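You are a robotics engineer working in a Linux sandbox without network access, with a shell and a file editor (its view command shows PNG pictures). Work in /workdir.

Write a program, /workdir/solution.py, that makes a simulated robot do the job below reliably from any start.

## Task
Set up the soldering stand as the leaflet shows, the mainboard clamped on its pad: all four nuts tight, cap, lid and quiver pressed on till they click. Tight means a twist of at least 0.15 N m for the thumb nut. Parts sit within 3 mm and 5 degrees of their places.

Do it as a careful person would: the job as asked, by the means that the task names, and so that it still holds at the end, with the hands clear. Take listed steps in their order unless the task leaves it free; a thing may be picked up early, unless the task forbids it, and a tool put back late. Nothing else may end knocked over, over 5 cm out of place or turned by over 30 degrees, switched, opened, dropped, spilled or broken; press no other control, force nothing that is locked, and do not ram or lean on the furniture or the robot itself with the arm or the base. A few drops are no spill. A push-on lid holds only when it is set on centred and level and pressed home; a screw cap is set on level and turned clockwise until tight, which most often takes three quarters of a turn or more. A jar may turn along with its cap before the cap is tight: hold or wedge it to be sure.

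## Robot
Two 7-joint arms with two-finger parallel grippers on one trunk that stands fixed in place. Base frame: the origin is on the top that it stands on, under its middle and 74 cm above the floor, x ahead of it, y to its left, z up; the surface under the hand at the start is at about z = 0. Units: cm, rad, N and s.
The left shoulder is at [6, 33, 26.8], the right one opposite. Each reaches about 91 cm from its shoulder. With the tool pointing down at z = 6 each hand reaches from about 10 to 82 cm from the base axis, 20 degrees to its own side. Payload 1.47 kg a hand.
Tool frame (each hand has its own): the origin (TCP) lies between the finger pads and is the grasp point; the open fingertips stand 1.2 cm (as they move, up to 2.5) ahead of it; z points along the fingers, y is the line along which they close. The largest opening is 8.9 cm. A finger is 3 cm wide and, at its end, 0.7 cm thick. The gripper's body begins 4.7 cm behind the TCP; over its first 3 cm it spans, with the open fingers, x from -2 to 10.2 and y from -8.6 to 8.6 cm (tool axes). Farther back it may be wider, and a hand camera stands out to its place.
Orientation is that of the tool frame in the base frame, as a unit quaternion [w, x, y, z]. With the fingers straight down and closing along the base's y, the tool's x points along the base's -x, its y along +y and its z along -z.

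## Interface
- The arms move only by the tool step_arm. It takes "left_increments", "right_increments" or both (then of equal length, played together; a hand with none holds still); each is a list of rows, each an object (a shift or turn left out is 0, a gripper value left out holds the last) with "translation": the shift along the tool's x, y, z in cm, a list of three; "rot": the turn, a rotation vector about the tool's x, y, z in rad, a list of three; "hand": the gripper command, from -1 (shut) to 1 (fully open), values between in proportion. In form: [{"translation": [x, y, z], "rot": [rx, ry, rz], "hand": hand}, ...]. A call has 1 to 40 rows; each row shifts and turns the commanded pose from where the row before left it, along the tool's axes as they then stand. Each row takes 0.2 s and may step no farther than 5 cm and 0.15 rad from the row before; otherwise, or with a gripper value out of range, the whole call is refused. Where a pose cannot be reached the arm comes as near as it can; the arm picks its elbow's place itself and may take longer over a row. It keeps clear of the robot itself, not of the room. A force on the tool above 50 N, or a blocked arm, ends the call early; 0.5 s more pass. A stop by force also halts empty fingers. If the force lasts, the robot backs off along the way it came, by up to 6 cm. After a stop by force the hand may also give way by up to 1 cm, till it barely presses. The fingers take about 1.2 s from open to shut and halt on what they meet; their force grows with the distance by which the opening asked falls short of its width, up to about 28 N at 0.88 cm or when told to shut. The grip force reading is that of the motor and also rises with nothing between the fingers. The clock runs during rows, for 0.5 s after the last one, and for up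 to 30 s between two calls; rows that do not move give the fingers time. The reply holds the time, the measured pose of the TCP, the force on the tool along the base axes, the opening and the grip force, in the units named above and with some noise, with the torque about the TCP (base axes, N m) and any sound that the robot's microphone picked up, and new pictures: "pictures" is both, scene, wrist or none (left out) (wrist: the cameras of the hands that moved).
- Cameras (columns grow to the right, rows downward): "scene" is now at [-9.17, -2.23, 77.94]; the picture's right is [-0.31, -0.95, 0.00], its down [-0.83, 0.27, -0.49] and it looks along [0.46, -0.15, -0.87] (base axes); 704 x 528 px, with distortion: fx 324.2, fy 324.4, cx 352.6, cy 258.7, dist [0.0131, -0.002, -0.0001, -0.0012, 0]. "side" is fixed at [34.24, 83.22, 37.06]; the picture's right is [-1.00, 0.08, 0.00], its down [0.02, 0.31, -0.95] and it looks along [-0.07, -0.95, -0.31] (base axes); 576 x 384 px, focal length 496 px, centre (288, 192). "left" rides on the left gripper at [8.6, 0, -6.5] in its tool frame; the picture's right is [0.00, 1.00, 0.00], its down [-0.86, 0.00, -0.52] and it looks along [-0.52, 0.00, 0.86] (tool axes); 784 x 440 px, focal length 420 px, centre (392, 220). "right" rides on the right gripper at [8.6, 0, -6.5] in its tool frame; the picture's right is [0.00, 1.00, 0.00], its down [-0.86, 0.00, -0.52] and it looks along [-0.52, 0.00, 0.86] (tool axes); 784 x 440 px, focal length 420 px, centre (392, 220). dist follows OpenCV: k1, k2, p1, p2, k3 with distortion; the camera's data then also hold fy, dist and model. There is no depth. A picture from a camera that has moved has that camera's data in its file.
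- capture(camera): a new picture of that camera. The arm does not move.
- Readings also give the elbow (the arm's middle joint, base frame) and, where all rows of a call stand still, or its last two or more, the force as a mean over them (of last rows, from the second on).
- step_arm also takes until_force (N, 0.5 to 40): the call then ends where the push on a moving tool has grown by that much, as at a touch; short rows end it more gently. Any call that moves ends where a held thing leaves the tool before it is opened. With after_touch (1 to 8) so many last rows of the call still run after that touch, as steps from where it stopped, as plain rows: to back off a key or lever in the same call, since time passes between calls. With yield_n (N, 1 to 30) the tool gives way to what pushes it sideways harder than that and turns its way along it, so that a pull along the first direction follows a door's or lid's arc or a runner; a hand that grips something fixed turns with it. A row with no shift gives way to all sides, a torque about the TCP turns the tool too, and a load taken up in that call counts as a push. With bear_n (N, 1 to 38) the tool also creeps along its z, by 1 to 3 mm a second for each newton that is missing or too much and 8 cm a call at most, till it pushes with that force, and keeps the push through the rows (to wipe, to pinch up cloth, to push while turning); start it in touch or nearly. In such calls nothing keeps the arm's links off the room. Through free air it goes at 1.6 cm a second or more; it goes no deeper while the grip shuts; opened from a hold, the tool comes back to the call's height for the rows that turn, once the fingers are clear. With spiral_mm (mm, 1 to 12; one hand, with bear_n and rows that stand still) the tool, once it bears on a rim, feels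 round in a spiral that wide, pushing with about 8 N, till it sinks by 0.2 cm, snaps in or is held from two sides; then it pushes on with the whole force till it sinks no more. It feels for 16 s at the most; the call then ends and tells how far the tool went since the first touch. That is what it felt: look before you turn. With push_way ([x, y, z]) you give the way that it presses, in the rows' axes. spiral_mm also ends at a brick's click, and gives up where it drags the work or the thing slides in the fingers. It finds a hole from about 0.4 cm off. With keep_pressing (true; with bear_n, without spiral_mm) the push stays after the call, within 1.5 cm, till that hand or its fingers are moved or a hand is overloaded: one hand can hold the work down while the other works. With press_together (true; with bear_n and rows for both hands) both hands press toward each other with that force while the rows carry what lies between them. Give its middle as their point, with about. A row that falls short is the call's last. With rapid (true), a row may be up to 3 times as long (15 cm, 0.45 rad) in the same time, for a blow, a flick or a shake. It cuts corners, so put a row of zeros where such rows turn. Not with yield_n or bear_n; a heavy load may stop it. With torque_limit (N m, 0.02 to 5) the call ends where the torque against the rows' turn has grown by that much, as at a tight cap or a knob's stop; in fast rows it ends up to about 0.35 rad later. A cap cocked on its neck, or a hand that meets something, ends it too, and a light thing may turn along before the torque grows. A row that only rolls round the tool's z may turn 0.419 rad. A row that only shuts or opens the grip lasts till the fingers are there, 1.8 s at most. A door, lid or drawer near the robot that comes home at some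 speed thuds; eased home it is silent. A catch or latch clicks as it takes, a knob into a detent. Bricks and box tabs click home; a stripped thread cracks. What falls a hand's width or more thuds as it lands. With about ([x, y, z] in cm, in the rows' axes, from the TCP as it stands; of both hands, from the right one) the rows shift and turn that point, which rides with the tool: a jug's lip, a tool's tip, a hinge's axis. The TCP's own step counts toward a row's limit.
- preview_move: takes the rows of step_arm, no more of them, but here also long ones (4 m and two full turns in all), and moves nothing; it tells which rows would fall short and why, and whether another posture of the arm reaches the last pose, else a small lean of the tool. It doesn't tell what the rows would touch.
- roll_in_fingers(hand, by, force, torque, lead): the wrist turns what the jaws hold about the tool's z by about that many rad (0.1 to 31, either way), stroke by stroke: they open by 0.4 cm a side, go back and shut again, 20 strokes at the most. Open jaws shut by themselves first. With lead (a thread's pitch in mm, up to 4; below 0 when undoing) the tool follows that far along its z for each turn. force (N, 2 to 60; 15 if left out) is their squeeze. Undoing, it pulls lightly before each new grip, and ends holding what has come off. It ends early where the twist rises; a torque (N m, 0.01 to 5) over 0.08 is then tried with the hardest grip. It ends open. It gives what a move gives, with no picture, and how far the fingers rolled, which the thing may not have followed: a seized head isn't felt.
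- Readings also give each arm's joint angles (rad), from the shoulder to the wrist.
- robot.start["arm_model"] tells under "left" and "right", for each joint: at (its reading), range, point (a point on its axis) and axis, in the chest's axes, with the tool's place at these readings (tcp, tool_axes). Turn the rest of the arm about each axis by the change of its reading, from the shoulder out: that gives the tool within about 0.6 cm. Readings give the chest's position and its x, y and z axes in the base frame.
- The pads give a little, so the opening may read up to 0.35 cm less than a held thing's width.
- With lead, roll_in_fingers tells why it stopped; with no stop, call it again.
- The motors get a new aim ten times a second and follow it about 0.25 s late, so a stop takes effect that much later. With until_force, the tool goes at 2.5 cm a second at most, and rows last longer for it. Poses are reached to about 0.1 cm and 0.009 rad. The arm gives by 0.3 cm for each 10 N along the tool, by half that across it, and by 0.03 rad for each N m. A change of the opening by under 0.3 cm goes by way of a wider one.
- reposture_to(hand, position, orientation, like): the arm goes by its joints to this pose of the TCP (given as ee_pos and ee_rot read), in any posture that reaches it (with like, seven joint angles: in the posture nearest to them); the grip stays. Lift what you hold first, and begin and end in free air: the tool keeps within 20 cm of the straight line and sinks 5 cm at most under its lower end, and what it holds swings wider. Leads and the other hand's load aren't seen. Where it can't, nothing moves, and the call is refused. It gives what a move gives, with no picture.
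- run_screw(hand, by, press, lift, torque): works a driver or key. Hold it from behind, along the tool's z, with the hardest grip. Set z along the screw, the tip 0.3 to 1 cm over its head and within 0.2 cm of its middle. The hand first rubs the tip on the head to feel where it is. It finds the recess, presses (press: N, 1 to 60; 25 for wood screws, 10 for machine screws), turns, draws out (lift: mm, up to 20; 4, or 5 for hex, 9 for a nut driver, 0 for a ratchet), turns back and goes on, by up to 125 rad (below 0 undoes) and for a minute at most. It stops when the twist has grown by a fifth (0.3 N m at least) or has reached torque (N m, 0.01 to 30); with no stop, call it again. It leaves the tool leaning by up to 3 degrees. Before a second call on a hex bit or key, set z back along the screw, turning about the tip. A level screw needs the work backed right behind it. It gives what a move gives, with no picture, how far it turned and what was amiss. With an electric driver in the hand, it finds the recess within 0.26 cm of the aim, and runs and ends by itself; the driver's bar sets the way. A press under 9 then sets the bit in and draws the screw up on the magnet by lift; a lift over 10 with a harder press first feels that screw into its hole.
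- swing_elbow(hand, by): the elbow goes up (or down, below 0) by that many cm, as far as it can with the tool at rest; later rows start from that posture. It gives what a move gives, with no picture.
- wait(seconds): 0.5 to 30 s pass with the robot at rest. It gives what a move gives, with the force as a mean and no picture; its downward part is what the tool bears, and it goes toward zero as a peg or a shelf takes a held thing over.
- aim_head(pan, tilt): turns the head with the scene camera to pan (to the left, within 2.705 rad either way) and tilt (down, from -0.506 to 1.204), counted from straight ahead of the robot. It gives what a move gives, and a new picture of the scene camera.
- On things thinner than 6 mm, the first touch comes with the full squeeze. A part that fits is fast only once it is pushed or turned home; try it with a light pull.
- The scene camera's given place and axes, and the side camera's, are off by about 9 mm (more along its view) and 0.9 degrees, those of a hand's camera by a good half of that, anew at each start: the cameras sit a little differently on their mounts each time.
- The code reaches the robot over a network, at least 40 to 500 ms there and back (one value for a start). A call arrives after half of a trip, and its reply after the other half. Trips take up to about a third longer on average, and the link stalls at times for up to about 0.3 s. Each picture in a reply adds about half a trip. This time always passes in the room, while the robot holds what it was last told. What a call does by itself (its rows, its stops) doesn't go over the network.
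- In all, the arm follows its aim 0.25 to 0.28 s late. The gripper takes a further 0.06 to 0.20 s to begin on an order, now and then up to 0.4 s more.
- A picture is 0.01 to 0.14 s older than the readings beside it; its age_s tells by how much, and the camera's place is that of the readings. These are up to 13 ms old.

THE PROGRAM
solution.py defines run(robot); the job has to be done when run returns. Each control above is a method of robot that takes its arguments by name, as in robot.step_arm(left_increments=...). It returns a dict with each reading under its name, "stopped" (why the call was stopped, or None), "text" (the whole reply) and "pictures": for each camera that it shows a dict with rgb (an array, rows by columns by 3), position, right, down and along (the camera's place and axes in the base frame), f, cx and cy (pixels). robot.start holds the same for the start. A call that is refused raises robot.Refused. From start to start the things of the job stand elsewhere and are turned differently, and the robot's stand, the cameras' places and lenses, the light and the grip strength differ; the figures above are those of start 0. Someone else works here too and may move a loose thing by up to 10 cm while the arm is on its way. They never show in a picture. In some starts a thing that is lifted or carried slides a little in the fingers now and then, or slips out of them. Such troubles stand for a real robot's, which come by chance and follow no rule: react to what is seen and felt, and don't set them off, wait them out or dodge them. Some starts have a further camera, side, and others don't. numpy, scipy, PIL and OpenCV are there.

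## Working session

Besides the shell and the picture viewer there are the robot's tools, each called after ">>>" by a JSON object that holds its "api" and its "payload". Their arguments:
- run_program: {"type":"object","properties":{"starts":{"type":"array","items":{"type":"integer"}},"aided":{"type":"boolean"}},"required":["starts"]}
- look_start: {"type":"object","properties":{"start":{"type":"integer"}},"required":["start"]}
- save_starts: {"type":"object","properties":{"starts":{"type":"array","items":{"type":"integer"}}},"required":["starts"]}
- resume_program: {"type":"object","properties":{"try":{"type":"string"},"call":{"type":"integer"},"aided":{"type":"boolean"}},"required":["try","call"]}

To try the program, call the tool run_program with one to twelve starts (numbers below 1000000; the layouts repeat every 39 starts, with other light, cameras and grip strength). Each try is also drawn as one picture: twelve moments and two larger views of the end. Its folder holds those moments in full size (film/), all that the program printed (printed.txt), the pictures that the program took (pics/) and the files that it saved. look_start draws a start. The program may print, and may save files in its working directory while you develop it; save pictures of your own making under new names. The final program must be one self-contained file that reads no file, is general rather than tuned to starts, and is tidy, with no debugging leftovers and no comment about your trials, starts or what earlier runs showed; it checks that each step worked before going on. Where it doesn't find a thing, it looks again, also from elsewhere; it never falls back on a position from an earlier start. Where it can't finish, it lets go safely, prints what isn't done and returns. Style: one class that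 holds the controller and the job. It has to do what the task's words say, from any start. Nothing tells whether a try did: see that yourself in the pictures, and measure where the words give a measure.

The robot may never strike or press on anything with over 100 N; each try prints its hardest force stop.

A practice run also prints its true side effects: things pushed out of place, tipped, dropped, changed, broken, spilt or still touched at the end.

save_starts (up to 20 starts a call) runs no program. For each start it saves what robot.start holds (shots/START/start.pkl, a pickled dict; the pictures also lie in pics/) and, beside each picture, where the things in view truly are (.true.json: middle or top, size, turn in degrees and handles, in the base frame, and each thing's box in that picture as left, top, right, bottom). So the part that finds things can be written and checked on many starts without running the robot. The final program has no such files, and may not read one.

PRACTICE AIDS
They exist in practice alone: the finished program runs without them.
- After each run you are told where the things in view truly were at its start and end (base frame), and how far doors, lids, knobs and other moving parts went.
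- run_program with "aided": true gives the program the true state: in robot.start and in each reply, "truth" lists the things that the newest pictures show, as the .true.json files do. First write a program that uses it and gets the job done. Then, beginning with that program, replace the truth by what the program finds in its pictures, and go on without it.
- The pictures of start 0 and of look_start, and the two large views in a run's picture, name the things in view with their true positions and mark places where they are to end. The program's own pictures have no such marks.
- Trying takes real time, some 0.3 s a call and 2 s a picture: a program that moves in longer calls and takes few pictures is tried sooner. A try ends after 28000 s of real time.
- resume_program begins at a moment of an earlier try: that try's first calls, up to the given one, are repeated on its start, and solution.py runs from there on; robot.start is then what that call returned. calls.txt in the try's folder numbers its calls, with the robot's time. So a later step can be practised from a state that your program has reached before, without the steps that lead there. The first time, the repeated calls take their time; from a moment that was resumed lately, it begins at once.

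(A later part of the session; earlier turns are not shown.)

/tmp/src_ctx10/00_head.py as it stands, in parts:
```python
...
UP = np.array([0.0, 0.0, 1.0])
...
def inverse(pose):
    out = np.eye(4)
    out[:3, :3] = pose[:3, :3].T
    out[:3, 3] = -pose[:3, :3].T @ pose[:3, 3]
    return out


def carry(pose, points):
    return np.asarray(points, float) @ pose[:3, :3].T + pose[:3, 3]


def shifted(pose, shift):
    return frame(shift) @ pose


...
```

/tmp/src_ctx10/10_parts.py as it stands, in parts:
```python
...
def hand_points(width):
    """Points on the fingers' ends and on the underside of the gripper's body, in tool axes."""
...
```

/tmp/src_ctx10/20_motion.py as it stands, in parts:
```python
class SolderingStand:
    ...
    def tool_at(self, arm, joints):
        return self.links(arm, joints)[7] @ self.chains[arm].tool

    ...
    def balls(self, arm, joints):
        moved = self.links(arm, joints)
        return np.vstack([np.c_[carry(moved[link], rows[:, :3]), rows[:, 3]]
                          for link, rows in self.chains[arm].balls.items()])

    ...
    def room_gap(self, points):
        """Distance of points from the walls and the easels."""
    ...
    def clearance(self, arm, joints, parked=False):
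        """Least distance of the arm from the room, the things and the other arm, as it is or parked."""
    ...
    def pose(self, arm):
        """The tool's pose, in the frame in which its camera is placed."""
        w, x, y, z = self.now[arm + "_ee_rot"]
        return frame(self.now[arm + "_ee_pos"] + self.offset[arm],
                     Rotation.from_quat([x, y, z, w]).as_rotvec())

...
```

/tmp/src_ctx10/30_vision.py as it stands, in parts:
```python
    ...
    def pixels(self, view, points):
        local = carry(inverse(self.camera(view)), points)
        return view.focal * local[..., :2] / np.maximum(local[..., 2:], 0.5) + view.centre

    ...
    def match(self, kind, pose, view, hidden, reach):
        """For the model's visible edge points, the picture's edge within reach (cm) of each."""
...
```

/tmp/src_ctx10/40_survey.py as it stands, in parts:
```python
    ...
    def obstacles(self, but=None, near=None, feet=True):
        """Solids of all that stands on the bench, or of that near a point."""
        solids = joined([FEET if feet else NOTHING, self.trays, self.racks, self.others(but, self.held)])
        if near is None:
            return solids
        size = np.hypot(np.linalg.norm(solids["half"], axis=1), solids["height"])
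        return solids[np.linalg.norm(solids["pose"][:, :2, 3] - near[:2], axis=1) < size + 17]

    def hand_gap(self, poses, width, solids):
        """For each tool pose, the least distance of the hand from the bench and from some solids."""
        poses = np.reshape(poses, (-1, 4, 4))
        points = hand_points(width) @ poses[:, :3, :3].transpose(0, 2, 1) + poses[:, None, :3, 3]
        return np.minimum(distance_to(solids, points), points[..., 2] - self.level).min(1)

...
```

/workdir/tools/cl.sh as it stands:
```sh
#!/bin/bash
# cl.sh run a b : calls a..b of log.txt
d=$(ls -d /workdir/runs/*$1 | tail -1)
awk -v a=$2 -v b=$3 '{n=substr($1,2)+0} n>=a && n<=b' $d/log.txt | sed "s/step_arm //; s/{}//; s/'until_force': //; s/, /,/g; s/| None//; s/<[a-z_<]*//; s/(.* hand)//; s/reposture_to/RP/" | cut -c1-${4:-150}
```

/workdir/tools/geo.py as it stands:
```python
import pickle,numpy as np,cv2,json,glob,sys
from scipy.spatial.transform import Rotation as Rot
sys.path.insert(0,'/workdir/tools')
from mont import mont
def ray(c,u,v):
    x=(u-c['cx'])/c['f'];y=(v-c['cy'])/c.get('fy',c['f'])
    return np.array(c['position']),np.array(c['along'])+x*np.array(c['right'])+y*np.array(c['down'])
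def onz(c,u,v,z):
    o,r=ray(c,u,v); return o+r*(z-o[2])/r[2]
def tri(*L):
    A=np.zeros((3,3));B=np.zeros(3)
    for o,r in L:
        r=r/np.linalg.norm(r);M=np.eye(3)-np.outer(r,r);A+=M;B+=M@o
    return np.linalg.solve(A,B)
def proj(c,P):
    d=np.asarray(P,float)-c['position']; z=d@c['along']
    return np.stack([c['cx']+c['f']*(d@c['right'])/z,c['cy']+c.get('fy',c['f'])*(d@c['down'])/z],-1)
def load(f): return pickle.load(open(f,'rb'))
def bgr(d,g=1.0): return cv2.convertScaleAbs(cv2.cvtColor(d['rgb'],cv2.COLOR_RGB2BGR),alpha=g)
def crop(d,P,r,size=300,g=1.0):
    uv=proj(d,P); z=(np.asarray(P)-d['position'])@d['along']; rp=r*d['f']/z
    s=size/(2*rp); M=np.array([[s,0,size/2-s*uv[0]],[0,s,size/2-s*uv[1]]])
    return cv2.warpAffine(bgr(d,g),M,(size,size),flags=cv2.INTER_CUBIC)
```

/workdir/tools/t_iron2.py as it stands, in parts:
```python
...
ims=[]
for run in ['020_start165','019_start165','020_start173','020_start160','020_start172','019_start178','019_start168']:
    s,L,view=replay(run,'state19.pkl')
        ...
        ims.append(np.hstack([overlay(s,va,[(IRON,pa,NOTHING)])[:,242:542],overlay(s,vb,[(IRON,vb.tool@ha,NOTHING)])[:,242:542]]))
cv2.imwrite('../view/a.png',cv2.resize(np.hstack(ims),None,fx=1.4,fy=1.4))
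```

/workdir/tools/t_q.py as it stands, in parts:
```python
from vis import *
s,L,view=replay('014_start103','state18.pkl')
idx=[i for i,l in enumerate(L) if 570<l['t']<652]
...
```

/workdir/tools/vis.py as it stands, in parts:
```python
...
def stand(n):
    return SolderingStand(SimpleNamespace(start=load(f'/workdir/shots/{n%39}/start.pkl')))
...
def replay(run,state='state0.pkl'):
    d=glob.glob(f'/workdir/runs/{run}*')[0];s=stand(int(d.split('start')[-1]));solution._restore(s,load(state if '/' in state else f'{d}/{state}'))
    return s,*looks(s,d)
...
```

```bash
cd /workdir; awk '/===== 6 bar/{f=1} /===== 10/{exit} f' runs/019_start178/printed.txt | grep -v "^ *$\|POSTURE" | cut -c1-150 | head -90
```

```text
461.2 #196 ===== 6 bar
475.3 #202 locate bar [48.8  35.64  1.27] 0 0.82
475.3 #202 plan bar left direct 1.18 [-0.04  0.    2.31] lean 10 slants [10, 10] to [33.2 12.4  2. ] 0 
484.2 #205 follow bar [ 0.05 -0.02  0.  ] 0.0 0.81
492.4 #209 hold bar [-0.12  0.01  2.06] change [-0.03  0.    0.  ] [ 0.    -0.001  0.   ] 0.78
500.7 #213 hold bar [-0.12  0.01  2.05] change [ 0.    0.01 -0.01] [ 0.    -0.001  0.003] 0.8
500.7 #213 follow base [ 0.07 -0.06  0.02] -0.002 0.66
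504.8 #215    short [0.2  0.03 1.27] [1.3, 0.2, 0.2] d): the force on the tool changed by as much 
506.5 #216    short [ 0.22 -0.02  1.27] [-0.1, -0.1, 0.3] d): the force on the tool changed by as much 
510.6 #217    short [-0.06  0.13  0.55] [0.0, -0.7, 0.9] d): it sank and bears again, or is held from 
513.9 #219 follow bar [-0.14  0.06  0.  ] -0.001 0.73
513.9 #219 ===== 7 bar
527.8 #225 locate bar [44.22 35.61  1.32] 4 0.85
527.8 #225 plan bar left direct 0.85 [0.   0.   2.32] lean 0 slants [0, 0] to [33.3  6.8  2.1] 0 
536.5 #228 follow bar [-0.03 -0.04 -0.  ] 0.003 0.76
544.5 #231 hold bar [0.02 0.   2.11] change [-0.01  0.   -0.  ] [ 0.    -0.004  0.   ] 0.78
550.9 #234 hold bar [0.02 0.01 2.1 ] change [ 0.    0.01 -0.01] [ 0.    -0.     0.003] 0.82
550.9 #234 follow base [-0.09  0.07 -0.02] 0.001 0.7
554.5 #236    short [ 0.07 -0.02  1.26] [-0.7, -0.3, 0.4] d): the force on the tool changed by as much 
557.7 #237    short [ 0.06 -0.    0.32] [-0.4, 0.9, 1.2] nd): the force on the tool changed by as muc 
561.0 #239 follow bar [-0.08 -0.02  0.  ] -0.001 0.74
561.0 #239 ===== 8 nut
579.3 #247 locate nut [57.72 34.3   0.01] 4 0.89
579.3 #247 plan nut left direct 0.74 [0.   0.   2.81] lean 0 slants [0, 0] to [29.2 12.4  2.5] 0 
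591.3 #252 follow nut [-0.04  0.02 -0.  ] -0.0 0.8
598.6 #255 hold nut [-0.11  0.01  1.9 ] change [-0.13  0.01 -0.  ] [-0.    -0.007  0.   ] 0.83
608.3 #260 hold nut [-0.12  0.02  1.89] change [-0.    0.02 -0.01] [ 0.     0.015 -0.   ] 0.87
608.3 #260 follow base [ 0.06  0.03 -0.05] -0.002 0.66
612.2 #262    short [-0.03 -0.    0.66] [-1.2, -0.5, 0.2] d): the force on the tool changed by as much 
618.4 #263    short [-0.02  0.01  0.63] [0.0, -1.0, -0.1] d): it sank and bears again, or is held from 
679.6 #264    rolled 18.5 [-0.06  0.05  0.15]   [ 0.79 -0.16 -0.07  2.81 -0.04  0.48 -2.83] 7
727.8 #265    rolled 7.418 [-0.1   0.11  0.3 ] the twist at the wri  [ 0.55 -0.17  0.19  2.82  0.04  0.49 -0.97] 5
742.7 #266    rolled 0.681 [-0.1   0.08  0.31] the twist at the wri  [ 0.54 -0.17  0.2   2.81  0.06  0.49 -0.87] 2
754.8 #267    rolled 0.017 [-0.09  0.09  0.28] the twist at the wri  [ 0.55 -0.17  0.19  2.81  0.06  0.49 -0.92] 2
758.2 #269 follow nut [ 0.02  0.2  -0.  ] -0.0 0.83
758.2 #269 ===== 9 nut
774.3 #276 locate nut [48.26 18.53  0.05] 2 0.87
774.3 #276 plan nut left direct 0.26 [0.   0.   2.81] lean 0 slants [0, 0] to [37.3 12.5  2.5] 0 
780.9 #280 follow nut [0.1  0.08 0.  ] 0.0 0.78
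788.2 #283 hold nut [0.11 0.01 1.97] change [ 0.07  0.01 -0.  ] [ 0.   -0.01  0.  ] 0.84
796.2 #286 hold nut [0.11 0.02 1.96] change [-0.    0.01 -0.01] [ 0.     0.016 -0.   ] 0.86
796.2 #286 follow base [-0.06  0.01  0.03] 0.002 0.58
798.3 #287    short [0.01 0.09 1.46] [0.1, 0.6, 0.3] d): the force on the tool changed by as much 
802.2 #290 hold nut [0.11 0.02 1.97] change [-0.    0.01  0.01] [ 0.     0.012 -0.   ] 0.81
802.2 #290 follow base [ 0.05 -0.03  0.01] -0.004 0.69
804.2 #291    short [-0.01 -0.02  1.43] [0.0, -0.1, 0.4] d): the force on the tool changed by as much 
808.7 #294 hold nut [0.11 0.02 1.97] change [-0.   -0.01  0.  ] [-0.     0.006 -0.   ] 0.84
808.7 #294 follow base [-0.    0.01 -0.01] 0.003 0.57
810.7 #295    short [0.01 0.03 1.45] [-0.2, -0.1, 0.1] d): the force on the tool changed by as much 
840.2 #308 locate nut [18.44 41.47  0.02] 1 0.82
840.2 #308 plan nut left detour 1.18 [0.15 0.   2.95] lean 10 slants [10, 10] to [20.  0. -0.] 0 
850.9 #311 follow nut [-0.06 -0.02 -0.  ] 0.0 0.84
859.0 #315 hold nut [-0.04  0.01  2.06] change [ 0.    0.01 -0.  ] [ 0.001 -0.006 -0.   ] 0.88
892.9 #331 locate nut [20.23  0.05 -0.06] 3 0.88
892.9 #331 plan nut right direct 0.23 [0.   0.   2.81] lean 0 slants [0, 0] to [37.3 12.4  2.5] 0 
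905.2 #336 follow nut [ 0.04 -0.09 -0.  ] 0.0 0.88
912.5 #339 hold nut [-0.02  0.    1.98] change [-0.03 -0.   -0.  ] [-0.  0.  0.] 0.88
920.1 #342 hold nut [-0.02  0.    1.95] change [-0.    0.   -0.02] [-0.    -0.012 -0.   ] 0.86
920.1 #342 follow base [ 0.03 -0.06  0.  ] -0.005 0.75
922.1 #343    short [-0.04  0.11  1.47] [0.2, -0.2, 0.3] nd): the force on the tool changed by as muc 
926.0 #346 hold nut [-0.02  0.    1.95] change [-0. -0. -0.] [-0.     0.002  0.   ] 0.84
926.0 #346 follow base [-0.    0.01 -0.  ] -0.0 0.69
927.9 #347    short [0.03 0.08 1.5 ] [-0.3, -0.2, 0.8] nd): the force on the tool changed by as muc 
932.5 #350 hold nut [-0.02  0.    1.96] change [ 0.   -0.    0.01] [ 0.    -0.009 -0.   ] 0.86
932.5 #350 follow base [-0.   -0.    0.03] -0.001 0.68
934.6 #351    short [-0.07  0.04  1.46] [0.9, -0.8, -0.1] nd): the force on the tool changed by as muc 
967.2 #366 locate nut [20.08 30.55 -0.01] 2 0.84
967.2 #366 plan nut left detour 1.73 [1.39 0.   2.76] lean 20 slants [20, 20] to [36. 52. -0.] 0 
980.8 #370 follow nut [-0.07 -0.01  0.  ] -0.0 0.85
988.1 #373 hold nut [1.13 0.01 1.91] change [-0.02  0.01 -0.  ] [ 0.006 -0.005 -0.002] 0.8
1018.0 #387 locate nut [36.1  51.96  0.04] 1 0.83
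1018.0 #387 plan nut left direct 2.77 [0.   0.   2.81] lean 0 slants [0, 0] to [37.3 12.4  2.5] 0 
1026.1 #391 follow nut [-0.02  0.02 -0.  ] 0.0 0.68
1033.4 #394 hold nut [0.01 0.01 2.05] change [-0.    0.01  0.  ] [ 0.     0.011 -0.   ] 0.84
1041.2 #398 hold nut [0.01 0.01 2.02] change [-0.    0.01 -0.03] [-0.    -0.009  0.   ] 0.84
1041.2 #398 follow base [0.01 0.05 0.03] 0.006 0.7
1043.3 #399    short [-0.   -0.06  1.44] [-1.0, 0.6, 0.6] d): the force on the tool changed by as much 
1049.0 #402 hold nut [0.01 0.01 2.02] change [-0.   -0.01 -0.  ] [-0.     0.001  0.   ] 0.84
1049.0 #402 follow base [-0.03 -0.   -0.04] 0.0 0.65
1051.1 #403    short [0.02 0.03 1.46] [-0.5, 0.3, 0.7] d): the force on the tool changed by as much 
1057.5 #406 hold nut [0.01 0.02 2.05] change [-0.    0.01  0.03] [ 0.    -0.002  0.   ] 0.84
1057.5 #406 follow base [0.05 0.01 0.04] -0.0 0.67
1059.6 #407    short [0.01 0.01 1.44] [-0.6, 0.7, -0.4] d): the force on the tool changed by as much 
1088.9 #421 locate nut [20.16  0.    0.01] 1 0.86
1088.9 #421 plan nut right direct 2.99 [0.   0.   2.81] lean 0 slants [0, 0] to [37.3 12.4  2.6] 0 
1099.1 #425 follow nut [ 0.02 -0.13 -0.  ] 0.0 0.87
1106.2 #428 hold nut [ 0.18 -0.    1.9 ] change [-0.01 -0.   -0.  ] [-0.     0.003 -0.   ] 0.88
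1112.4 #431 hold nut [ 0.17 -0.01  1.9 ] change [-0. -0.  0.] [-0.     0.017 -0.   ] 0.81
1112.4 #431 follow base [-0.05 -0.03 -0.05] -0.004 0.59
1114.6 #432    short [-0.04  0.07  1.46] [0.7, 0.5, 0.6] nd): the force on the tool changed by as muc 
```

```bash
cd /workdir; grep "roll_in" runs/019_start162/log.txt | sed -n '2,6p' | cut -c1-900; echo; for n in 160 161 162 165 166 167 168 170 172 173 175 178; do echo "$n: g$(grep -m1 -o ' g[0-9.]* ' <(grep 'grip<close_on' runs/019_start$n/log.txt))" $(awk '/===== (8|9|10|11) nut/{printf " |"} /rolled/{printf " %.1f%s", $4, ($0~/twist/?"T":"")}' runs/019_start$n/printed.txt | cut -c1-330); done
```

```text
#243 t645.6 roll_in_fingers l n0 roll<screw_down<finish<attem {'by': 31.0, 'lead': 1.0, 'force': 15.0, 'torque': 0.25} -> [29.35, -17.91, 5.13] F[0.1, -0.7, -0.6] w3.15 g0.0 q[0.38, 0.8, 0.93, 1.78, -0.78, 1.0, -2.9] | None | fingers rolled: 19.024 / strokes: 7
#244 t665.1 roll_in_fingers l n0 roll<screw_down<finish<attem {'by': 31.0, 'lead': 1.0, 'force': 15.0, 'torque': 0.25} -> [29.34, -17.92, 5.11] F[-0.3, 0.0, 0.2] w3.15 g0.1 q[0.79, 0.57, 0.39, 1.84, -0.31, 0.81, -0.13] | the twist at the wrist rose to the torque asked for | fingers rolled: 0.017 / strokes: 2 / stopped: the twist at the wrist rose to the torque asked for
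#245 t715.1 roll_in_fingers l n0 roll<screw_down<finish<attem {'by': 31.0, 'lead': 1.0, 'force': 15.0, 'torque': 0.25} -> [29.47, -17.76, 5.09] F[-0.2, -1.0, 0.2] w3.15 g0.0 q[0.34, 0.82, 0.97, 1.8, -0.84, 1.01, -0.87] | the twist at the wrist rose to the torque asked for | fingers rolled: 7.348 / strokes: 7 / stopped: the twist at the wrist rose to the torque asked for
#246 t760.9 roll_in_fingers l n0 roll<screw_down<finish<attem {'by': 31.0, 'lead': 1.0, 'force': 15.0, 'torque': 0.25} -> [29.28, -17.88, 5.09] F[-0.3, -0.1, 0.7] w3.15 g0.1 q[0.65, 0.63, 0.58, 1.82, -0.48, 0.86, -0.06] | the twist at the wrist rose to the torque asked for | fingers rolled: 5.777 / strokes: 7 / stopped: the twist at the wrist rose to the torque asked for
#247 t787.1 roll_in_fingers l n0 roll<screw_down<finish<attem {'by': 31.0, 'lead': 1.0, 'force': 15.0, 'torque': 0.25} -> [29.31, -17.89, 5.08] F[-0.6, -0.5, -0.1] w3.15 g0.1 q[0.7, 0.61, 0.52, 1.83, -0.44, 0.84, -0.11] | the twist at the wrist rose to the torque asked for | fingers rolled: 3.578 / strokes: 4 / stopped: the twist at the wrist rose to the torque asked for

160: g g26.9  | 18.7 18.5 1.1T 0.7T 0.0T | 19.4 15.7 2.5T 0.0T | 18.9 15.9 3.2T 0.0T | 19.0 15.7 4.7T 0.0T
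161: g g27.4  | 18.3 18.9 0.4T 0.0T | 18.5 16.4 3.2T 0.0T | 18.5 16.4 2.6T 0.0T | 18.5 18.9 0.8T 0.0T
162: g g22.1  | 19.0 19.0 0.0T 7.3T 5.8T 3.6T 6.8T 3.6T 5.5T 4.4T 3.6T | 18.9 15.7 5.9T 5.3T 13.7 3.5T 2.7T 5.8T 2.7T 7.8 10.5T 2.6T 16.4 13.0T
165: g g27.5  | 18.5 16.4 3.0T 0.0T | 19.0 15.7 3.2T 0.0T | 18.7 19.4 0.0T 0.0T | 19.0 18.9 0.0T 0.0T
166: g g26.6  | 18.5 15.7 4.2T 0.0T | 18.5 15.7 4.3T 0.0T | 18.5 15.5 4.3T 0.0T | 19.0 15.7 3.0T 0.0T
167: g g24.0  | 18.5 15.7 4.3T 1.8T 3.2T 0.0T | 18.3 18.9 1.0T 0.0T | 18.3 18.9 3.5T 0.6T 0.6T | 18.3 15.7 4.3T 3.5T 0.0T
168: g g27.4  | 18.9 15.7 3.7T 0.0T | 18.9 18.9 0.2T 0.0T | 18.9 18.9 4.1T 1.6T 0.6T 0.0T | 18.3 15.7 4.3T 0.0T
170: g g26.4  | 18.3 15.7 4.3T 0.0T | 18.5 16.4 3.7T 0.0T | 18.5 16.2 3.9T 0.0T | 19.2 15.7 2.6T 0.0T
172: g g26.9  | 18.5 15.7 4.9T 0.1T | 19.0 15.7 2.9T 0.6T 1.7T 0.3T | 19.0 15.7 2.6T 0.0T |
173: g g22.2  | 18.5 15.9 5.7T 2.5T 2.7T 0.0T | 18.5 19.4 0.0T 0.0T | 19.0 15.7 2.7T 3.2T 12.0T 0.8T 0.0T | 19.2 15.7 3.2T 2.7T 6.8 4.8T 5.5T 5.4 0.2T 3.3T 3.8T 3.3T 2.3T
175: g g27.6  | 19.0 15.7 3.2T 0.0T | 18.3 15.5 4.8T 0.0T | 19.2 15.5 3.9T 0.0T | 18.3 15.7 4.3T 0.0T
178: g g27.1  | 18.5 7.4T 0.7T 0.0T | | 18.5 10.1 8.4T 2.5T 3.6T 2.7T 0.0T | 18.3 16.4 3.2T 0.0T
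```

```bash
cd /workdir; cat > tools/t_track.py <<'E'
import re,glob,numpy as np,collections,sys
E=[];fin=collections.defaultdict(list)
for d in sorted(glob.glob('/workdir/runs/019_start*')+glob.glob('/workdir/runs/015_start*')):
    log={}
    for l in open(d+'/log.txt'):
        m=re.match(r'#(\d+) t\S+ (\S+) . n\d+ (\S+) (\{.*?\}) -> \[(.*?)\]',l)
        if m: log[int(m[1])]=(m[3],m[4],np.array(eval(m[5])))
    kind=None;last=None
    for l in open(d+'/printed.txt'):
        if '=====' in l: kind=l.split()[-1]
        m=re.match(r'\S+ #(\d+)\s+short \[(.*?)\]',l)
        if m:
            n=int(m[1]);s=np.array(m[2].split(),float);last=(kind,s[2])
            if n-1 in log and 'lower<insert' in log[n][0] and '4.0' in log[n-1][1] and kind!='iron':
                E.append(np.r_[(log[n-1][2]-log[n][2]+s)[:2],s[:2]])
        elif last and 'ODD' not in l: fin[last[0]].append(last[1]);last=None
E=np.array(E);print(len(E),E.std(0).round(3),E.mean(0).round(3))
for g in (0.5,.7,1): print(g,(E[:,2:]-g*E[:,:2]).std(0).round(3))
for k,v in fin.items(): print(k,np.sort(np.round(v,2))[[0,len(v)//4,len(v)//2,3*len(v)//4]],np.sort(np.round(v,2))[-12:])
E
python3 tools/t_track.py
```

```text
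401 [0.061 0.057 0.046 0.047] [ 0.    -0.004  0.012  0.   ]
0.5 [0.043 0.044]
0.7 [0.048 0.047]
1 [0.059 0.057]
pad [0.   0.09 0.15 0.19] [0.15 0.15 0.16 0.16 0.19 0.19 0.19 0.21 0.21 0.21 0.23 0.23]
mainboard [0.25 0.61 0.66 0.71] [0.66 0.67 0.68 0.68 0.68 0.7  0.71 0.72 0.73 0.74 0.79 0.84]
spacer [-0.06  0.63  0.7   0.75] [0.78 0.78 0.78 0.79 0.8  0.81 0.84 0.87 0.88 0.91 0.91 0.95]
bar [-0.04  0.1   0.15  0.24] [0.23 0.24 0.24 0.25 0.25 0.26 0.27 0.32 0.33 0.39 0.39 0.55]
nut [0.15 0.54 0.58 0.63] [1.44 1.45 1.46 1.46 1.46 1.46 1.46 1.46 1.47 1.47 1.48 1.5 ]
tin [-0.05 -0.03 -0.01  0.05] [-0.01 -0.01 -0.01 -0.01  0.    0.04  0.05  0.05  0.06  0.06  0.08  0.09]
reel [-0.02 -0.    0.04  0.06] [0.03 0.04 0.05 0.05 0.05 0.05 0.06 0.06 0.07 0.07 0.08 0.09]
cap [-0.02  0.11  0.16  0.2 ] [0.16 0.16 0.18 0.19 0.19 0.2  0.2  0.2  0.2  0.21 0.22 0.23]
wiper [-0.06 -0.03  0.    0.03] [0.   0.   0.02 0.02 0.02 0.02 0.03 0.03 0.05 0.06 0.09 0.17]
pot [-0.06 -0.03  0.01  0.03] [-0.01  0.01  0.01  0.01  0.02  0.03  0.03  0.03  0.04  0.05  0.05  0.07]
lid [0.05 0.1  0.12 0.14] [0.11 0.11 0.12 0.12 0.12 0.12 0.13 0.14 0.14 0.16 0.16 0.17]
quiver [-0.04 -0.01  0.01  0.09] [ 0.   -0.   -0.    0.01  0.01  0.03  0.03  0.09  0.11  0.13  0.13  0.21]
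iron [-0.43  0.17  0.47  0.54] [0.51 0.52 0.53 0.53 0.53 0.54 0.55 0.55 0.56 0.57 0.59 0.61]
```

```bash
cd /workdir; awk '/===== 11 nut/{f=1} /===== 12/{exit} f' runs/019_start172/printed.txt | grep -v "^ *$\|POSTURE" | cut -c1-150 | head -48; echo; echo; awk '/===== 18/{f=1} /===== 19/{exit} f' runs/019_start170/printed.txt | grep -v "^ *$\|POSTURE" | cut -c1-150 | head -32;
```

```text
1220.9 #347 ===== 11 nut
1237.1 #354 locate nut [32.53 14.5   1.1 ] 71 0.47
1237.1 #354     nut [32.6 15.4  1.1] 90 0.8
1237.1 #354     nut [30.  32.8  0.6] 36 0.61
1237.1 #354     nut [23.5 32.2  1.4] 96 0.53
1237.1 #354     nut [44.1 25.6  0.8] 42 0.28
1237.1 #354     nut [23.1 26.1  1.4] 96 0.18
1250.1 #358 locate nut [32.64 15.39  1.12] 90 0.78
1250.1 #358 plan nut left detour 4.13 [-0.68  0.    2.55] lean 30 slants [60, 10] to [54.3 41.   0.3] 20 
1265.4 #362 follow nut [ 0.01 -0.06 -0.  ] 0.014 0.71
1281.5 #371 locate nut [32.62 15.39  1.12] 89 0.69
1281.5 #371 plan nut right detour 4.16 [-0.68  0.    2.55] lean 30 slants [59, 10] to [22.1  8.3  0.3] 20 
1296.6 #376 follow nut [-0.09 -0.07 -0.  ] 0.054 0.64
1314.5 #385 locate nut [32.55 15.35  0.89] 91 0.68
1314.5 #385 plan nut right detour 7.11 [-0.68  0.    2.55] lean 30 slants [61, 10] to [22.1  8.3  0.3] 20 
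1328.6 #388 follow nut [0.02 0.03 0.  ] -0.005 0.69
1346.7 #398 locate nut [32.62 15.41  1.14] 90 0.76
1346.7 #398 plan nut left detour 7.24 [-0.68  0.    2.55] lean 30 slants [60, 10] to [54.3 41.   0.3] 20 
1364.8 #404 follow nut [ 0.05 -0.06 -0.  ] 0.012 0.74
1380.6 #413 locate nut [32.63 15.41  1.1 ] 90 0.8
1380.6 #413 plan nut left detour 10.13 [-0.68  0.    2.55] lean 30 slants [60, 10] to [54.3 41.   0.3] 20 
1397.0 #417 follow nut [ 0.06 -0.02  0.  ] 0.005 0.74
1412.8 #426 locate nut [32.61 15.39  1.13] 90 0.8
1412.8 #426 plan nut right detour 10.18 [-0.68  0.    2.55] lean 30 slants [60, 10] to [22.1  8.3  0.3] 20 
1431.0 #431 follow nut [-0.06 -0.04 -0.  ] 0.004 0.68
1448.4 #440 locate nut [32.6  15.37  1.07] 91 0.77
1448.4 #440 plan nut right detour 13.1 [-0.68  0.    2.55] lean 30 slants [61, 10] to [22.1  8.3  0.3] 20 
1462.2 #443 follow nut [-0.05  0.03  0.  ] 0.003 0.71
1479.7 #452 locate nut [32.61 15.4   1.07] 91 0.76
1479.7 #452 plan nut left detour 13.25 [-0.68  0.    2.55] lean 30 slants [61, 10] to [54.3 41.   0.3] 20 
1496.0 #457 follow nut [0.05 0.02 0.  ] 0.009 0.71
1500.7 #460 FAILED 11 nut


1880.9 #587 ===== 18 quiver
1893.0 #593 locate quiver [ 32.45 -22.12   0.61] 0 0.79
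1893.0 #593 plan quiver right direct 0.06 [ 0.   -0.    4.72] lean 0 slants [0, 0] to [ 36.3 -14.2   1.1] 0 
1898.8 #596 follow quiver [-0.08  0.02  0.  ] 0.008 0.83
1905.5 #599 hold quiver [-0.02 -0.    3.88] change [ 0.02 -0.   -0.  ] [-0.     0.     0.002] 0.63
1910.7 #601 FELL quiver [ 36.2 -14.1   1.1] from 3.8
1910.7 #602 ODD step_arm approach<travel<line_up<brin stopped in row 1 (right hand): the held thing left the tool; the commanded pose is now the measu
1924.1 #608 locate quiver [ 36.51 -13.85   2.95] 83 0.54
1924.1 #608     quiver [30.7  6.7  1.1] 0 0.52
1924.1 #608     quiver [40.6  3.7  2.5] 93 0.45
1924.1 #608     quiver [30.8 -7.   2.9] 78 0.39
1924.1 #608     quiver [31.1 -4.9  1. ] 1 0.38
1924.1 #608     quiver [29.9 -6.6  2.4] 80 0.37
1924.1 #608     quiver [29.5 -0.4  2.5] 79 0.36
1924.1 #608     quiver [40.1  0.8  2.7] 93 0.34
1924.1 #608     quiver [38.8 -5.   1.5] 1 0.27
1924.1 #608     quiver [ 33.8 -11.6   1.3] 4 0.25
1924.1 #608     quiver [ 30.3 -11.    1.4] 2 0.13
1941.4 #612 locate quiver [30.83  5.34  0.9 ] 2 0.26
1941.4 #612     quiver [32.4 -5.8  1.8] 2 0.4
1941.4 #612     quiver [38.1 -1.2  1.1] 0 0.38
1941.4 #612     quiver [32.1 -5.   3.2] 114 0.37
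1941.4 #612     quiver [28.5 -7.3  0.2] 2 0.33
1941.4 #612     quiver [37.8 -0.6  1.1] 1 0.33
1941.4 #612     quiver [30.7  5.6  0.4] 3 0.28
1941.4 #612     quiver [38.8  5.   1.1] 1 0.23
1941.4 #612     quiver [29.8 -0.9  1. ] 2 0.22
1941.4 #612     quiver [28.4  5.7  1. ] 3 0.17
1941.4 #612     quiver [39.3  7.4  0.2] 1 0.17
1941.4 #612     quiver [35.5 16.9  0.7] 2 0.09
1972.1 #628     quiver [31.1 -4.7  2.6] 91 0.38
1972.1 #628     quiver [38.7  3.8  2.3] 79 0.36
```

```bash
cd /workdir; tools/cl.sh 019_start172 362 366 200; tools/cl.sh 019_start172 376 380 200; awk '/===== 18/{f=1} /===== 19/{exit} f' runs/019_start175/printed.txt | grep -v "^ *$\|POSTURE\|     quiver" | cut -c1-150 | head -48; cd tools; cat > t_v.py <<'E'
from vis import *
# t_v.py run state t0 t1 [caller] : montage of the looks in a time span
run,st,t0,t1=sys.argv[1],sys.argv[2],float(sys.argv[3]),float(sys.argv[4])
s,L,view=replay(run,f'state{st}.pkl')
idx=[i for i,l in enumerate(L) if t0<=l['t']<=t1 and (len(sys.argv)<6 or l['caller'] in sys.argv[5])][:6]
ims=[]
for i in idx:
    im=cv2.convertScaleAbs(view(i).image[...,::-1],alpha=1.4);cv2.putText(im,f"{i} {L[i]['t']:.0f} {L[i]['caller']}",(5,20),0,.6,(0,255,255),2);ims.append(im)
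if len(ims)%2: ims.append(ims[0]*0)
cv2.imwrite('../view/a.png',np.vstack([np.hstack(ims[k:k+2]) for k in range(0,len(ims),2)]))
E
python3 t_v.py 019_start172 11 1240 1270
```

```text
#362 t1265.4 l n3 approach  -> [32.47,13.59,7.48] F[0.5,0.8,0.2] w3.59 g0.0 q[1.04,0.46,-0.0,2.11,-0.56,1.52,2.8]  | 
#363 t1268.0 l n7 lower {4.0} -> [32.43,13.55,4.63] F[-0.2,0.6,-0.1] w3.59 g0.0 q[1.04,0.54,-0.0,2.09,-0.56,1.47,2.84] | row 7 : TOUCH | 
#364 t1268.8 l n1 grip  -> [32.43,13.55,4.63] F[-0.2,0.3,-0.4] w3.59 g0.1 q[1.04,0.54,-0.0,2.09,-0.56,1.47,2.84]  | 
#365 t1270.4 l n5 let_go  -> [32.45,13.54,9.2] F[-0.1,0.2,-0.1] w3.59 g0.1 q[1.05,0.43,-0.0,2.11,-0.55,1.56,2.79]  | 
#366 t1271.6 l n2 rise  -> [32.41,13.52,14.15] F[-0.1,0.1,-0.3] w3.59 g0.0 q[1.05,0.32,0.0,2.1,-0.55,1.66,2.73]  | 
#376 t1296.6 r n3 approach  -> [32.34,13.54,7.35] F[0.2,0.2,0.7] w3.57 g0.0 q[0.93,0.3,0.03,2.37,2.47,0.62,-2.81]  | 
#377 t1299.1 r n7 lower {4.0} -> [32.37,13.58,4.46] F[-0.1,-1.4,2.1] w3.57 g0.0 q[0.91,0.4,0.02,2.34,2.42,0.7,-2.84] | row 7 : TOUCH | 
#378 t1299.9 r n1 grip  -> [32.35,13.58,4.46] F[-0.6,-0.4,1.8] w3.57 g0.1 q[0.91,0.4,0.02,2.34,2.42,0.7,-2.84]  | 
#379 t1301.5 r n5 let_go  -> [32.3,13.67,9.08] F[0.0,-0.6,0.5] w3.57 g0.1 q[0.91,0.26,0.04,2.37,2.35,0.61,-2.73]  | 
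#380 t1302.7 r n2 rise  -> [32.35,13.74,14.05] F[-0.6,0.2,0.1] w3.57 g0.0 q[0.91,0.13,0.06,2.38,2.24,0.52,-2.57]  | 
1805.6 #504 ===== 18 quiver
1820.6 #511 locate quiver [ 52.71 -43.73   0.34] 5 0.57
1820.6 #511 plan quiver right direct 0.44 [ 0.   -0.    4.72] lean 0 slants [5, 0] to [ 36.  -24.1   1.1] 0 
1826.7 #514 follow quiver [ 0.13 -0.03  0.  ] 0.064 0.54
1834.1 #517 hold quiver [0.15 0.21 3.74] change [0.06 0.21 0.  ] [ 0.    -0.001  0.009] 0.33
1840.7 #520 hold quiver [ 0.66 -0.    4.21] change [ 0.58 -0.    0.47] [0.    0.019 0.003] 0.3
1870.0 #532 locate quiver [ 52.71 -43.95   0.39] 6 0.55
1885.0 #536 locate quiver [ 52.84 -44.01   0.39] 7 0.61
1885.0 #536 plan quiver right direct 0.5 [ 0.   -0.    4.72] lean 0 slants [7, 0] to [ 36.  -24.1   1.1] 0 
1891.0 #539 follow quiver [ 0.02 -0.02 -0.  ] -0.007 0.58
1898.4 #542 hold quiver [0.01 0.21 3.88] change [0.04 0.21 0.  ] [ 0.001 -0.    -0.004] 0.31
1905.1 #545 hold quiver [-0.03  0.01  3.86] change [-0.    0.01 -0.02] [-0.    -0.     0.033] 0.25
1943.0 #566 locate quiver [ 61.42 -57.62   0.1 ] 0 0.71
1943.0 #566 plan quiver right direct 2.41 [ 0.   -0.    4.72] lean 0 slants [0, 0] to [ 36.  -24.1   1.1] 0 
1953.5 #569 follow quiver [-0.01 -0.03  0.  ] -0.003 0.72
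1960.8 #572 hold quiver [-0.11 -0.    3.75] change [-0.01 -0.    0.  ] [ 0.    -0.001 -0.   ] 0.58
1967.7 #574 FELL quiver [ 53.  -36.2   0.1] from 7.3
1982.6 #583 locate quiver [ 51.3  -34.14   1.57] 89 0.16
1997.1 #588 locate quiver [ 60.8  -38.18   2.09] 114 0.68
1997.1 #588 plan quiver right detour 4.1 [-0.84 -0.    0.99] lean 140 slants [27, 27] to [ 49.3 -60.7   2.2] 114 
2013.6 #592 follow quiver [-0.07 -0.01  0.  ] -0.002 0.71
2022.2 #596 hold quiver [-0.25  0.    1.69] change [ 0.02  0.   -0.  ] [ 0.     0.004 -0.006] 0.76
2027.1 #597 FELL quiver [ 49.3 -60.7   2.2] from 4.4
2028.1 #599 ODD step_arm approach<travel<set_down<att stopped in row 1 (right hand): the held thing left the tool; the commanded pose is now the measu
2041.7 #605 locate quiver [ 52.89 -63.93   0.25] 0 0.0
2056.7 #609 locate quiver [ 59.68 -45.     2.19] 114 0.7
2056.7 #609 plan quiver right detour 1.67 [-1.22 -0.    1.35] lean 110 slants [8, 8] to [ 49.3 -60.7   2.2] 114 
2069.5 #612 follow quiver [0.02 0.03 0.  ] -0.001 0.71
2076.8 #615 hold quiver [-0.39 -0.    1.6 ] change [-0.01 -0.   -0.  ] [ 0.    -0.001 -0.003] 0.74
2103.6 #627 locate quiver [ 49.28 -60.78   2.18] 114 0.73
2103.6 #627 plan quiver right detour 5.24 [-1.28 -0.    2.32] lean 80 slants [35, 70] to [ 58.8 -54.    0.3] 10 
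2116.1 #631 follow quiver [ 0.06 -0.01  0.  ] 0.001 0.73
2123.5 #634 hold quiver [-0.6  -0.01  2.13] change [-0.03 -0.01 -0.  ] [ 0.    -0.012  0.003] 0.72
2158.2 #650 locate quiver [ 58.88 -54.02   0.11] 0 0.68
2158.2 #650 plan quiver right direct 0.21 [ 0.   -0.    4.72] lean 0 slants [0, 0] to [ 36.  -24.1   1.1] 0 
2166.3 #653 follow quiver [-0.07  0.01  0.  ] 0.0 0.79
2173.7 #656 hold quiver [0.01 0.   3.83] change [ 0.01 -0.    0.  ] [ 0.    -0.    -0.002] 0.51
2182.7 #661 hold quiver [ 0.   -0.01  4.73] change [-0.   -0.01  0.9 ] [-0.    0.   -0.02] 0.26
2208.5 #673 RESULT TIME CAP at 18 quiver failed []
```

View /workdir/view/a.png

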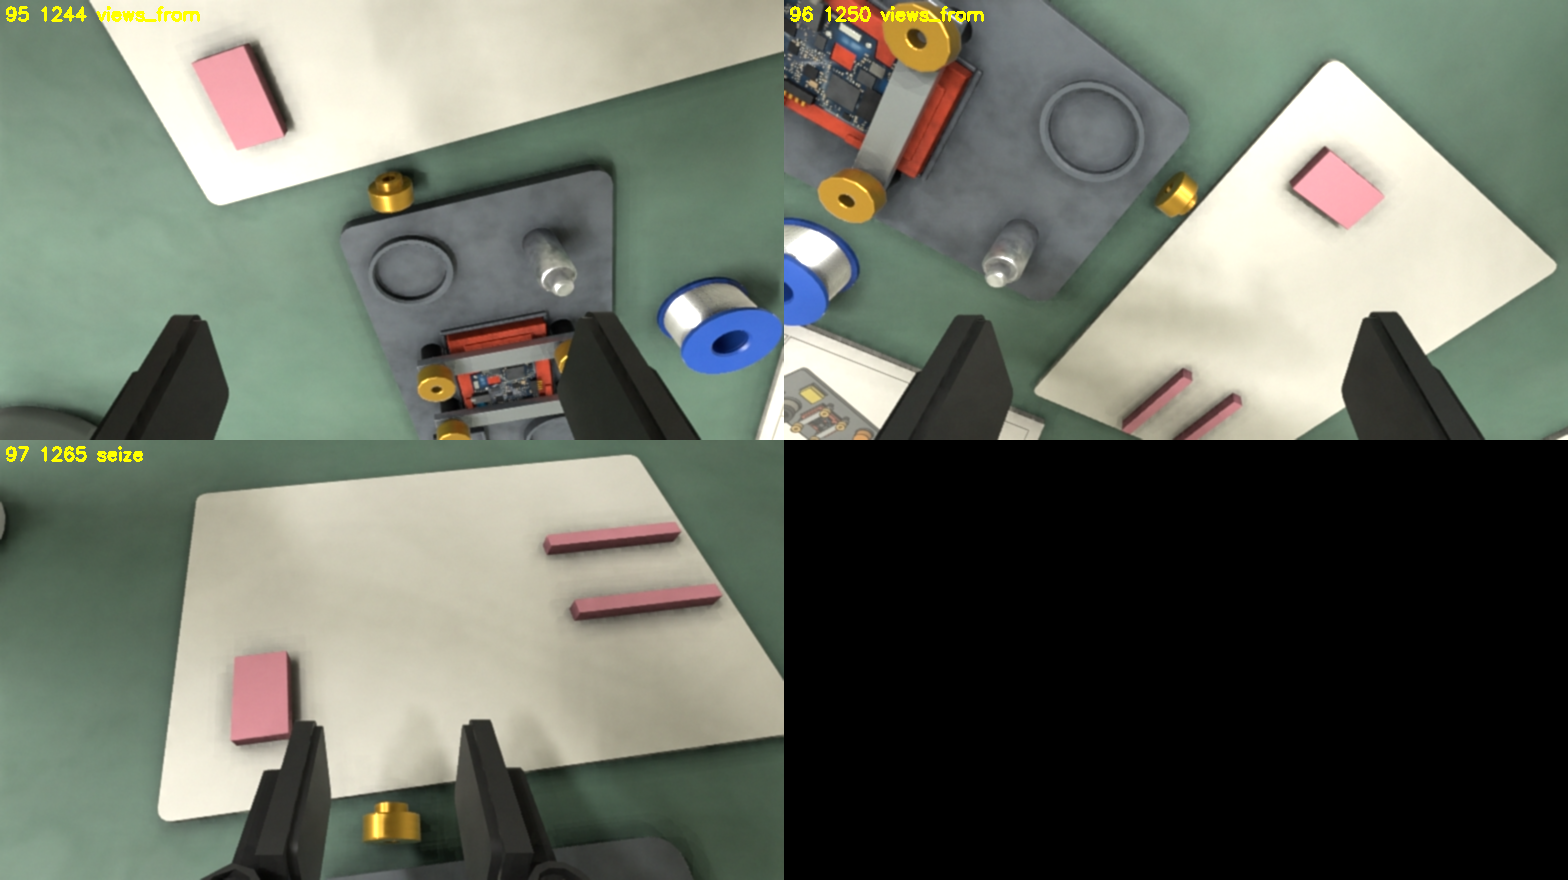

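```bash
cd /workdir/tools; cat > t_x.py <<'E'
from vis import *
s,L,view=replay('019_start172','state11.pkl')
for arm,q in (('left',[1.04,0.54,-0.0,2.09,-0.56,1.47,2.84]),('right',[0.91,0.4,0.02,2.34,2.42,0.7,-2.84])):
    T=s.tool_at(arm,np.array(q));print(T.round(2))
    ob=s.obstacles()
    for one in ob:
        top=carry(one['pose'],UP*one['height'])
        if top[2]>3 and np.linalg.norm(top-T[:3,3])<14: print(top,one['half'],'in tool',carry(inverse(T),top))
    print(s.hand_gap([T,shifted(T,-1.5*UP)],3.6,ob))
s,L,view=replay('020_start172','state18.pkl')
print(s.room)
for q in ([-1.55,0.37,1.22,2.34,-2.27,0.37,2.07],[-1.42, 0.62, 1.1, 2.35, -2.46, 0.58, 2.12],[-1.36,0.72,1.04,2.34,-2.56,0.67,2.14]):
    q=np.array(q);b=s.balls('right',q);print(s.clearance('right',q,True),(s.room_gap(b[:,:3])-b[:,3])[:9]);
print(b[:9])
E
python3 t_x.py; grep -h "leant" ../runs/*/log.txt | wc -l; grep -l "leant" ../runs/*/log.txt
```

```text
[[ 0.06  0.99  0.11 32.33]
 [ 0.5  -0.12  0.86 13.14]
 [ 0.87  0.   -0.5   4.53]
 [ 0.    0.    0.    1.  ]]
[39.25  9.49  4.03] [0.83 0.83] in tool [-1.84  7.32 -2.14]
[39.25  9.49  4.73] [0.43 0.43] in tool [-1.23  7.32 -2.49]
[31.85  2.93  3.28] [0.3 0.3] in tool [-6.19  0.78 -8.2 ]
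[39.85  2.74  3.28] [0.3 0.3] in tool [-5.81  8.74 -7.5 ]
[31.85  2.93  3.88] [1.08 1.08] in tool [-5.67  0.78 -8.5 ]
[39.85  2.74  3.88] [1.08 1.08] in tool [-5.29  8.74 -7.8 ]
[1.43 0.18]
[[ 0.06  0.99  0.1  32.31]
 [ 0.51 -0.12  0.85 13.56]
 [ 0.86 -0.   -0.51  4.38]
 [ 0.    0.    0.    1.  ]]
[39.25  9.49  4.03] [0.83 0.83] in tool [-1.92  7.38 -2.59]
[39.25  9.49  4.73] [0.43 0.43] in tool [-1.32  7.38 -2.95]
[31.85  2.93  3.28] [0.3 0.3] in tool [-6.37  0.82 -8.56]
[39.85  2.74  3.28] [0.3 0.3] in tool [-5.95  8.78 -7.91]
[31.85  2.93  3.88] [1.08 1.08] in tool [-5.85  0.82 -8.87]
[39.85  2.74  3.88] [1.08 1.08] in tool [-5.44  8.78 -8.21]
[1.07 0.3 ]
namespace(back=np.float64(75.5), right=np.float64(-65.0), easels=[(np.float64(54.0), np.float64(-23.5), np.float64(18.0)), (np.float64(55.5), np.float64(62.5), np.float64(107.5))])
9.663404282170958 [20.16 17.41 10.33  9.66 11.28 11.1   9.91 18.81 17.57]
4.453369466756733 [17.61 12.94  4.45  4.72  8.02  9.67 10.24 19.07 17.87]
2.59917242979121 [16.76 11.46  2.6   3.26  7.16  9.46 10.64 19.36 18.14]
[[  7.68 -40.74  35.82   7.5 ]
 [  8.92 -46.54  42.59   7.  ]
 [ 14.9  -52.9   47.07   9.5 ]
 [ 23.91 -54.24  43.13   7.5 ]
 [ 30.13 -52.34  36.73   5.5 ]
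 [ 35.23 -49.54  29.86   6.  ]
 [ 40.11 -46.86  23.31   7.5 ]
 [ 40.51 -40.14  19.83   5.5 ]
 [ 45.46 -42.36  15.41   4.5 ]]
14
../runs/013_start52/log.txt
../runs/014_start79/log.txt
../runs/015_start135/log.txt
../runs/020_start172/log.txt
```

```bash
cd /workdir/tools; cat > t_x.py <<'E'
from vis import *
out=[]
for d in sorted(glob.glob('/workdir/runs/01[59]_start*')+glob.glob('/workdir/runs/020_start*')):
    f=sorted(glob.glob(d+'/state*.pkl'),key=lambda f:int(f.split('state')[-1][:-4]))
    if not f: continue
    st=load(f[0]);r=st['room'];ir=[t for t in st['things'] if t['kind']=='iron']
    if ir:
        m=carry(ir[0]['pose'],UP*8.6);out.append(f"{d[-7:]}:{r['right']-m[1]:.1f},{r['back']-m[0]:.1f}")
print(*out)
s=stand(0);p=s.now['pictures']['side'];im=p['rgb'][...,::-1].copy();k=4
T=s.pose('left');A=np.array([p['right'],p['down'],p['along']])
def px(P): l=(P-np.array(p['position']))@A.T;return l[:,:2]/l[:,2:]*p['f']+[p['cx'],p['cy']]
c=px(carry(T,[(0,0,-10)]))[0].astype(int);x0,y0=c[0]-110,max(0,c[1]-110)
im=cv2.resize(im[y0:y0+220,x0:x0+220],None,fx=k,fy=k,interpolation=cv2.INTER_CUBIC);im=cv2.convertScaleAbs(im,alpha=1.6)
for u in (px(carry(T,hand_points(8.88)))-[x0,y0])*k: cv2.circle(im,tuple(u.astype(int)),2,(255,0,255),-1)
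cv2.imwrite('../view/a.png',im)
E
python3 t_x.py; grep -h -m1 -B1 "leant" ../runs/015_start135/log.txt ../runs/014_start79/log.txt | cut -c1-300
```

```text
tart119:-27.7,38.4 tart124:-27.7,39.8 tart125:-28.5,40.4 tart132:-27.7,37.7 tart135:-27.2,37.2 tart137:-23.9,50.4 tart138:-25.8,40.8 tart142:-27.2,38.8 tart144:-28.5,39.9 tart145:-24.4,38.7 tart149:-28.1,43.4 tart160:-27.7,39.3 tart161:-27.2,38.3 tart162:-26.2,45.3 tart165:-27.7,38.7 tart166:-27.2,38.2 tart167:-28.2,35.8 tart168:-26.3,38.8 tart170:-27.2,38.9 tart172:-27.7,38.5 tart173:-26.8,37.7 tart175:-26.8,38.7 tart178:-27.5,37.5 tart160:-27.7,39.3 tart165:-27.7,38.7 tart172:-27.7,38.7 tart173:-26.8,37.7
#588 t2033.4 step_arm l n7 rise<park<travel<seize<attem {} -> [-5.12, -19.91, 19.47] F[-0.8, 0.4, -0.9] w8.88 g0.1 q[1.53, 0.26, 0.38, 1.85, -0.4, 1.06, -1.46] | None | left hand out of reach, approached as far as the arm can: row 3 (row 3: the arm would meet the other arm; short by 2.9 cm and 0.0 r
#589 t2035.0 reposture_to l n0 swing<assume<park<travel<sei {} -> [5.82, -14.63, 17.72] F[-2.8, 0.2, -0.8] w8.88 g0.0 q[1.56, 0.13, 0.21, 2.07, -0.52, 1.08, -1.77] | stopped (left hand): the arm was blocked (arm near the other arm) | the right upper arm leant on something, up to 49 N / hardest press
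--
#145 t325.2 step_arm r n1 grip<close_on<seize<attempt< {} -> [12.11, -23.44, 3.45] F[0.4, 0.1, 1.2] w3.77 g27.8 q[1.42, -0.84, -0.97, 3.16, -0.68, 1.07, 0.73] | None | 
#146 t328.6 step_arm r n11 lower<lift<attempt<fill<run< {'until_force': 9.0} -> [12.32, -23.63, 6.08] F[0.4, -0.4, 0.3] w3.77 g28.1 q[1.4, -0.97, -0.86, 3.13, -0.59, 1.24, 0.74] | row 8 (right hand): the arm was blocked (forearm on something outside) | the right forearm leant on something, up to 85 
```

View /workdir/view/a.png

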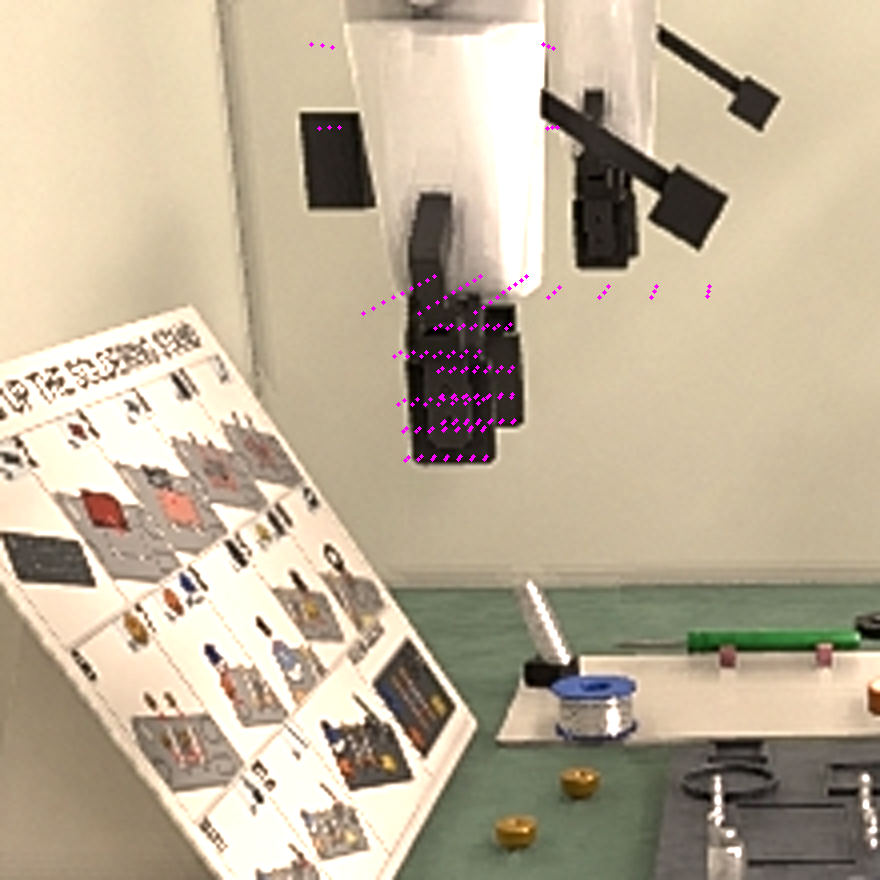

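```bash
cd /workdir/tools; cat > t_x.py <<'E'
from vis import *
s,L,view=replay('020_start172','state18.pkl')
ims=[]
for i in (0,1):
    v=view(i);im=cv2.convertScaleAbs(v.image[...,::-1],alpha=1.3)
    for y,c in ((-65,(255,0,255)),(-63,(0,255,255))):
        for u in s.pixels(v,np.array([(x,y,0) for x in np.arange(0,80,3.)])): cv2.circle(im,tuple(u.astype(int)),1,c,-1)
    for u in s.pixels(v,np.array([(75.5,y,0) for y in np.arange(-65,0,3.)])): cv2.circle(im,tuple(u.astype(int)),1,(255,0,255),-1)
    ims.append(im)
cv2.imwrite('../view/a.png',np.hstack(ims))
E
python3 t_x.py
```

```text
(no output)
```

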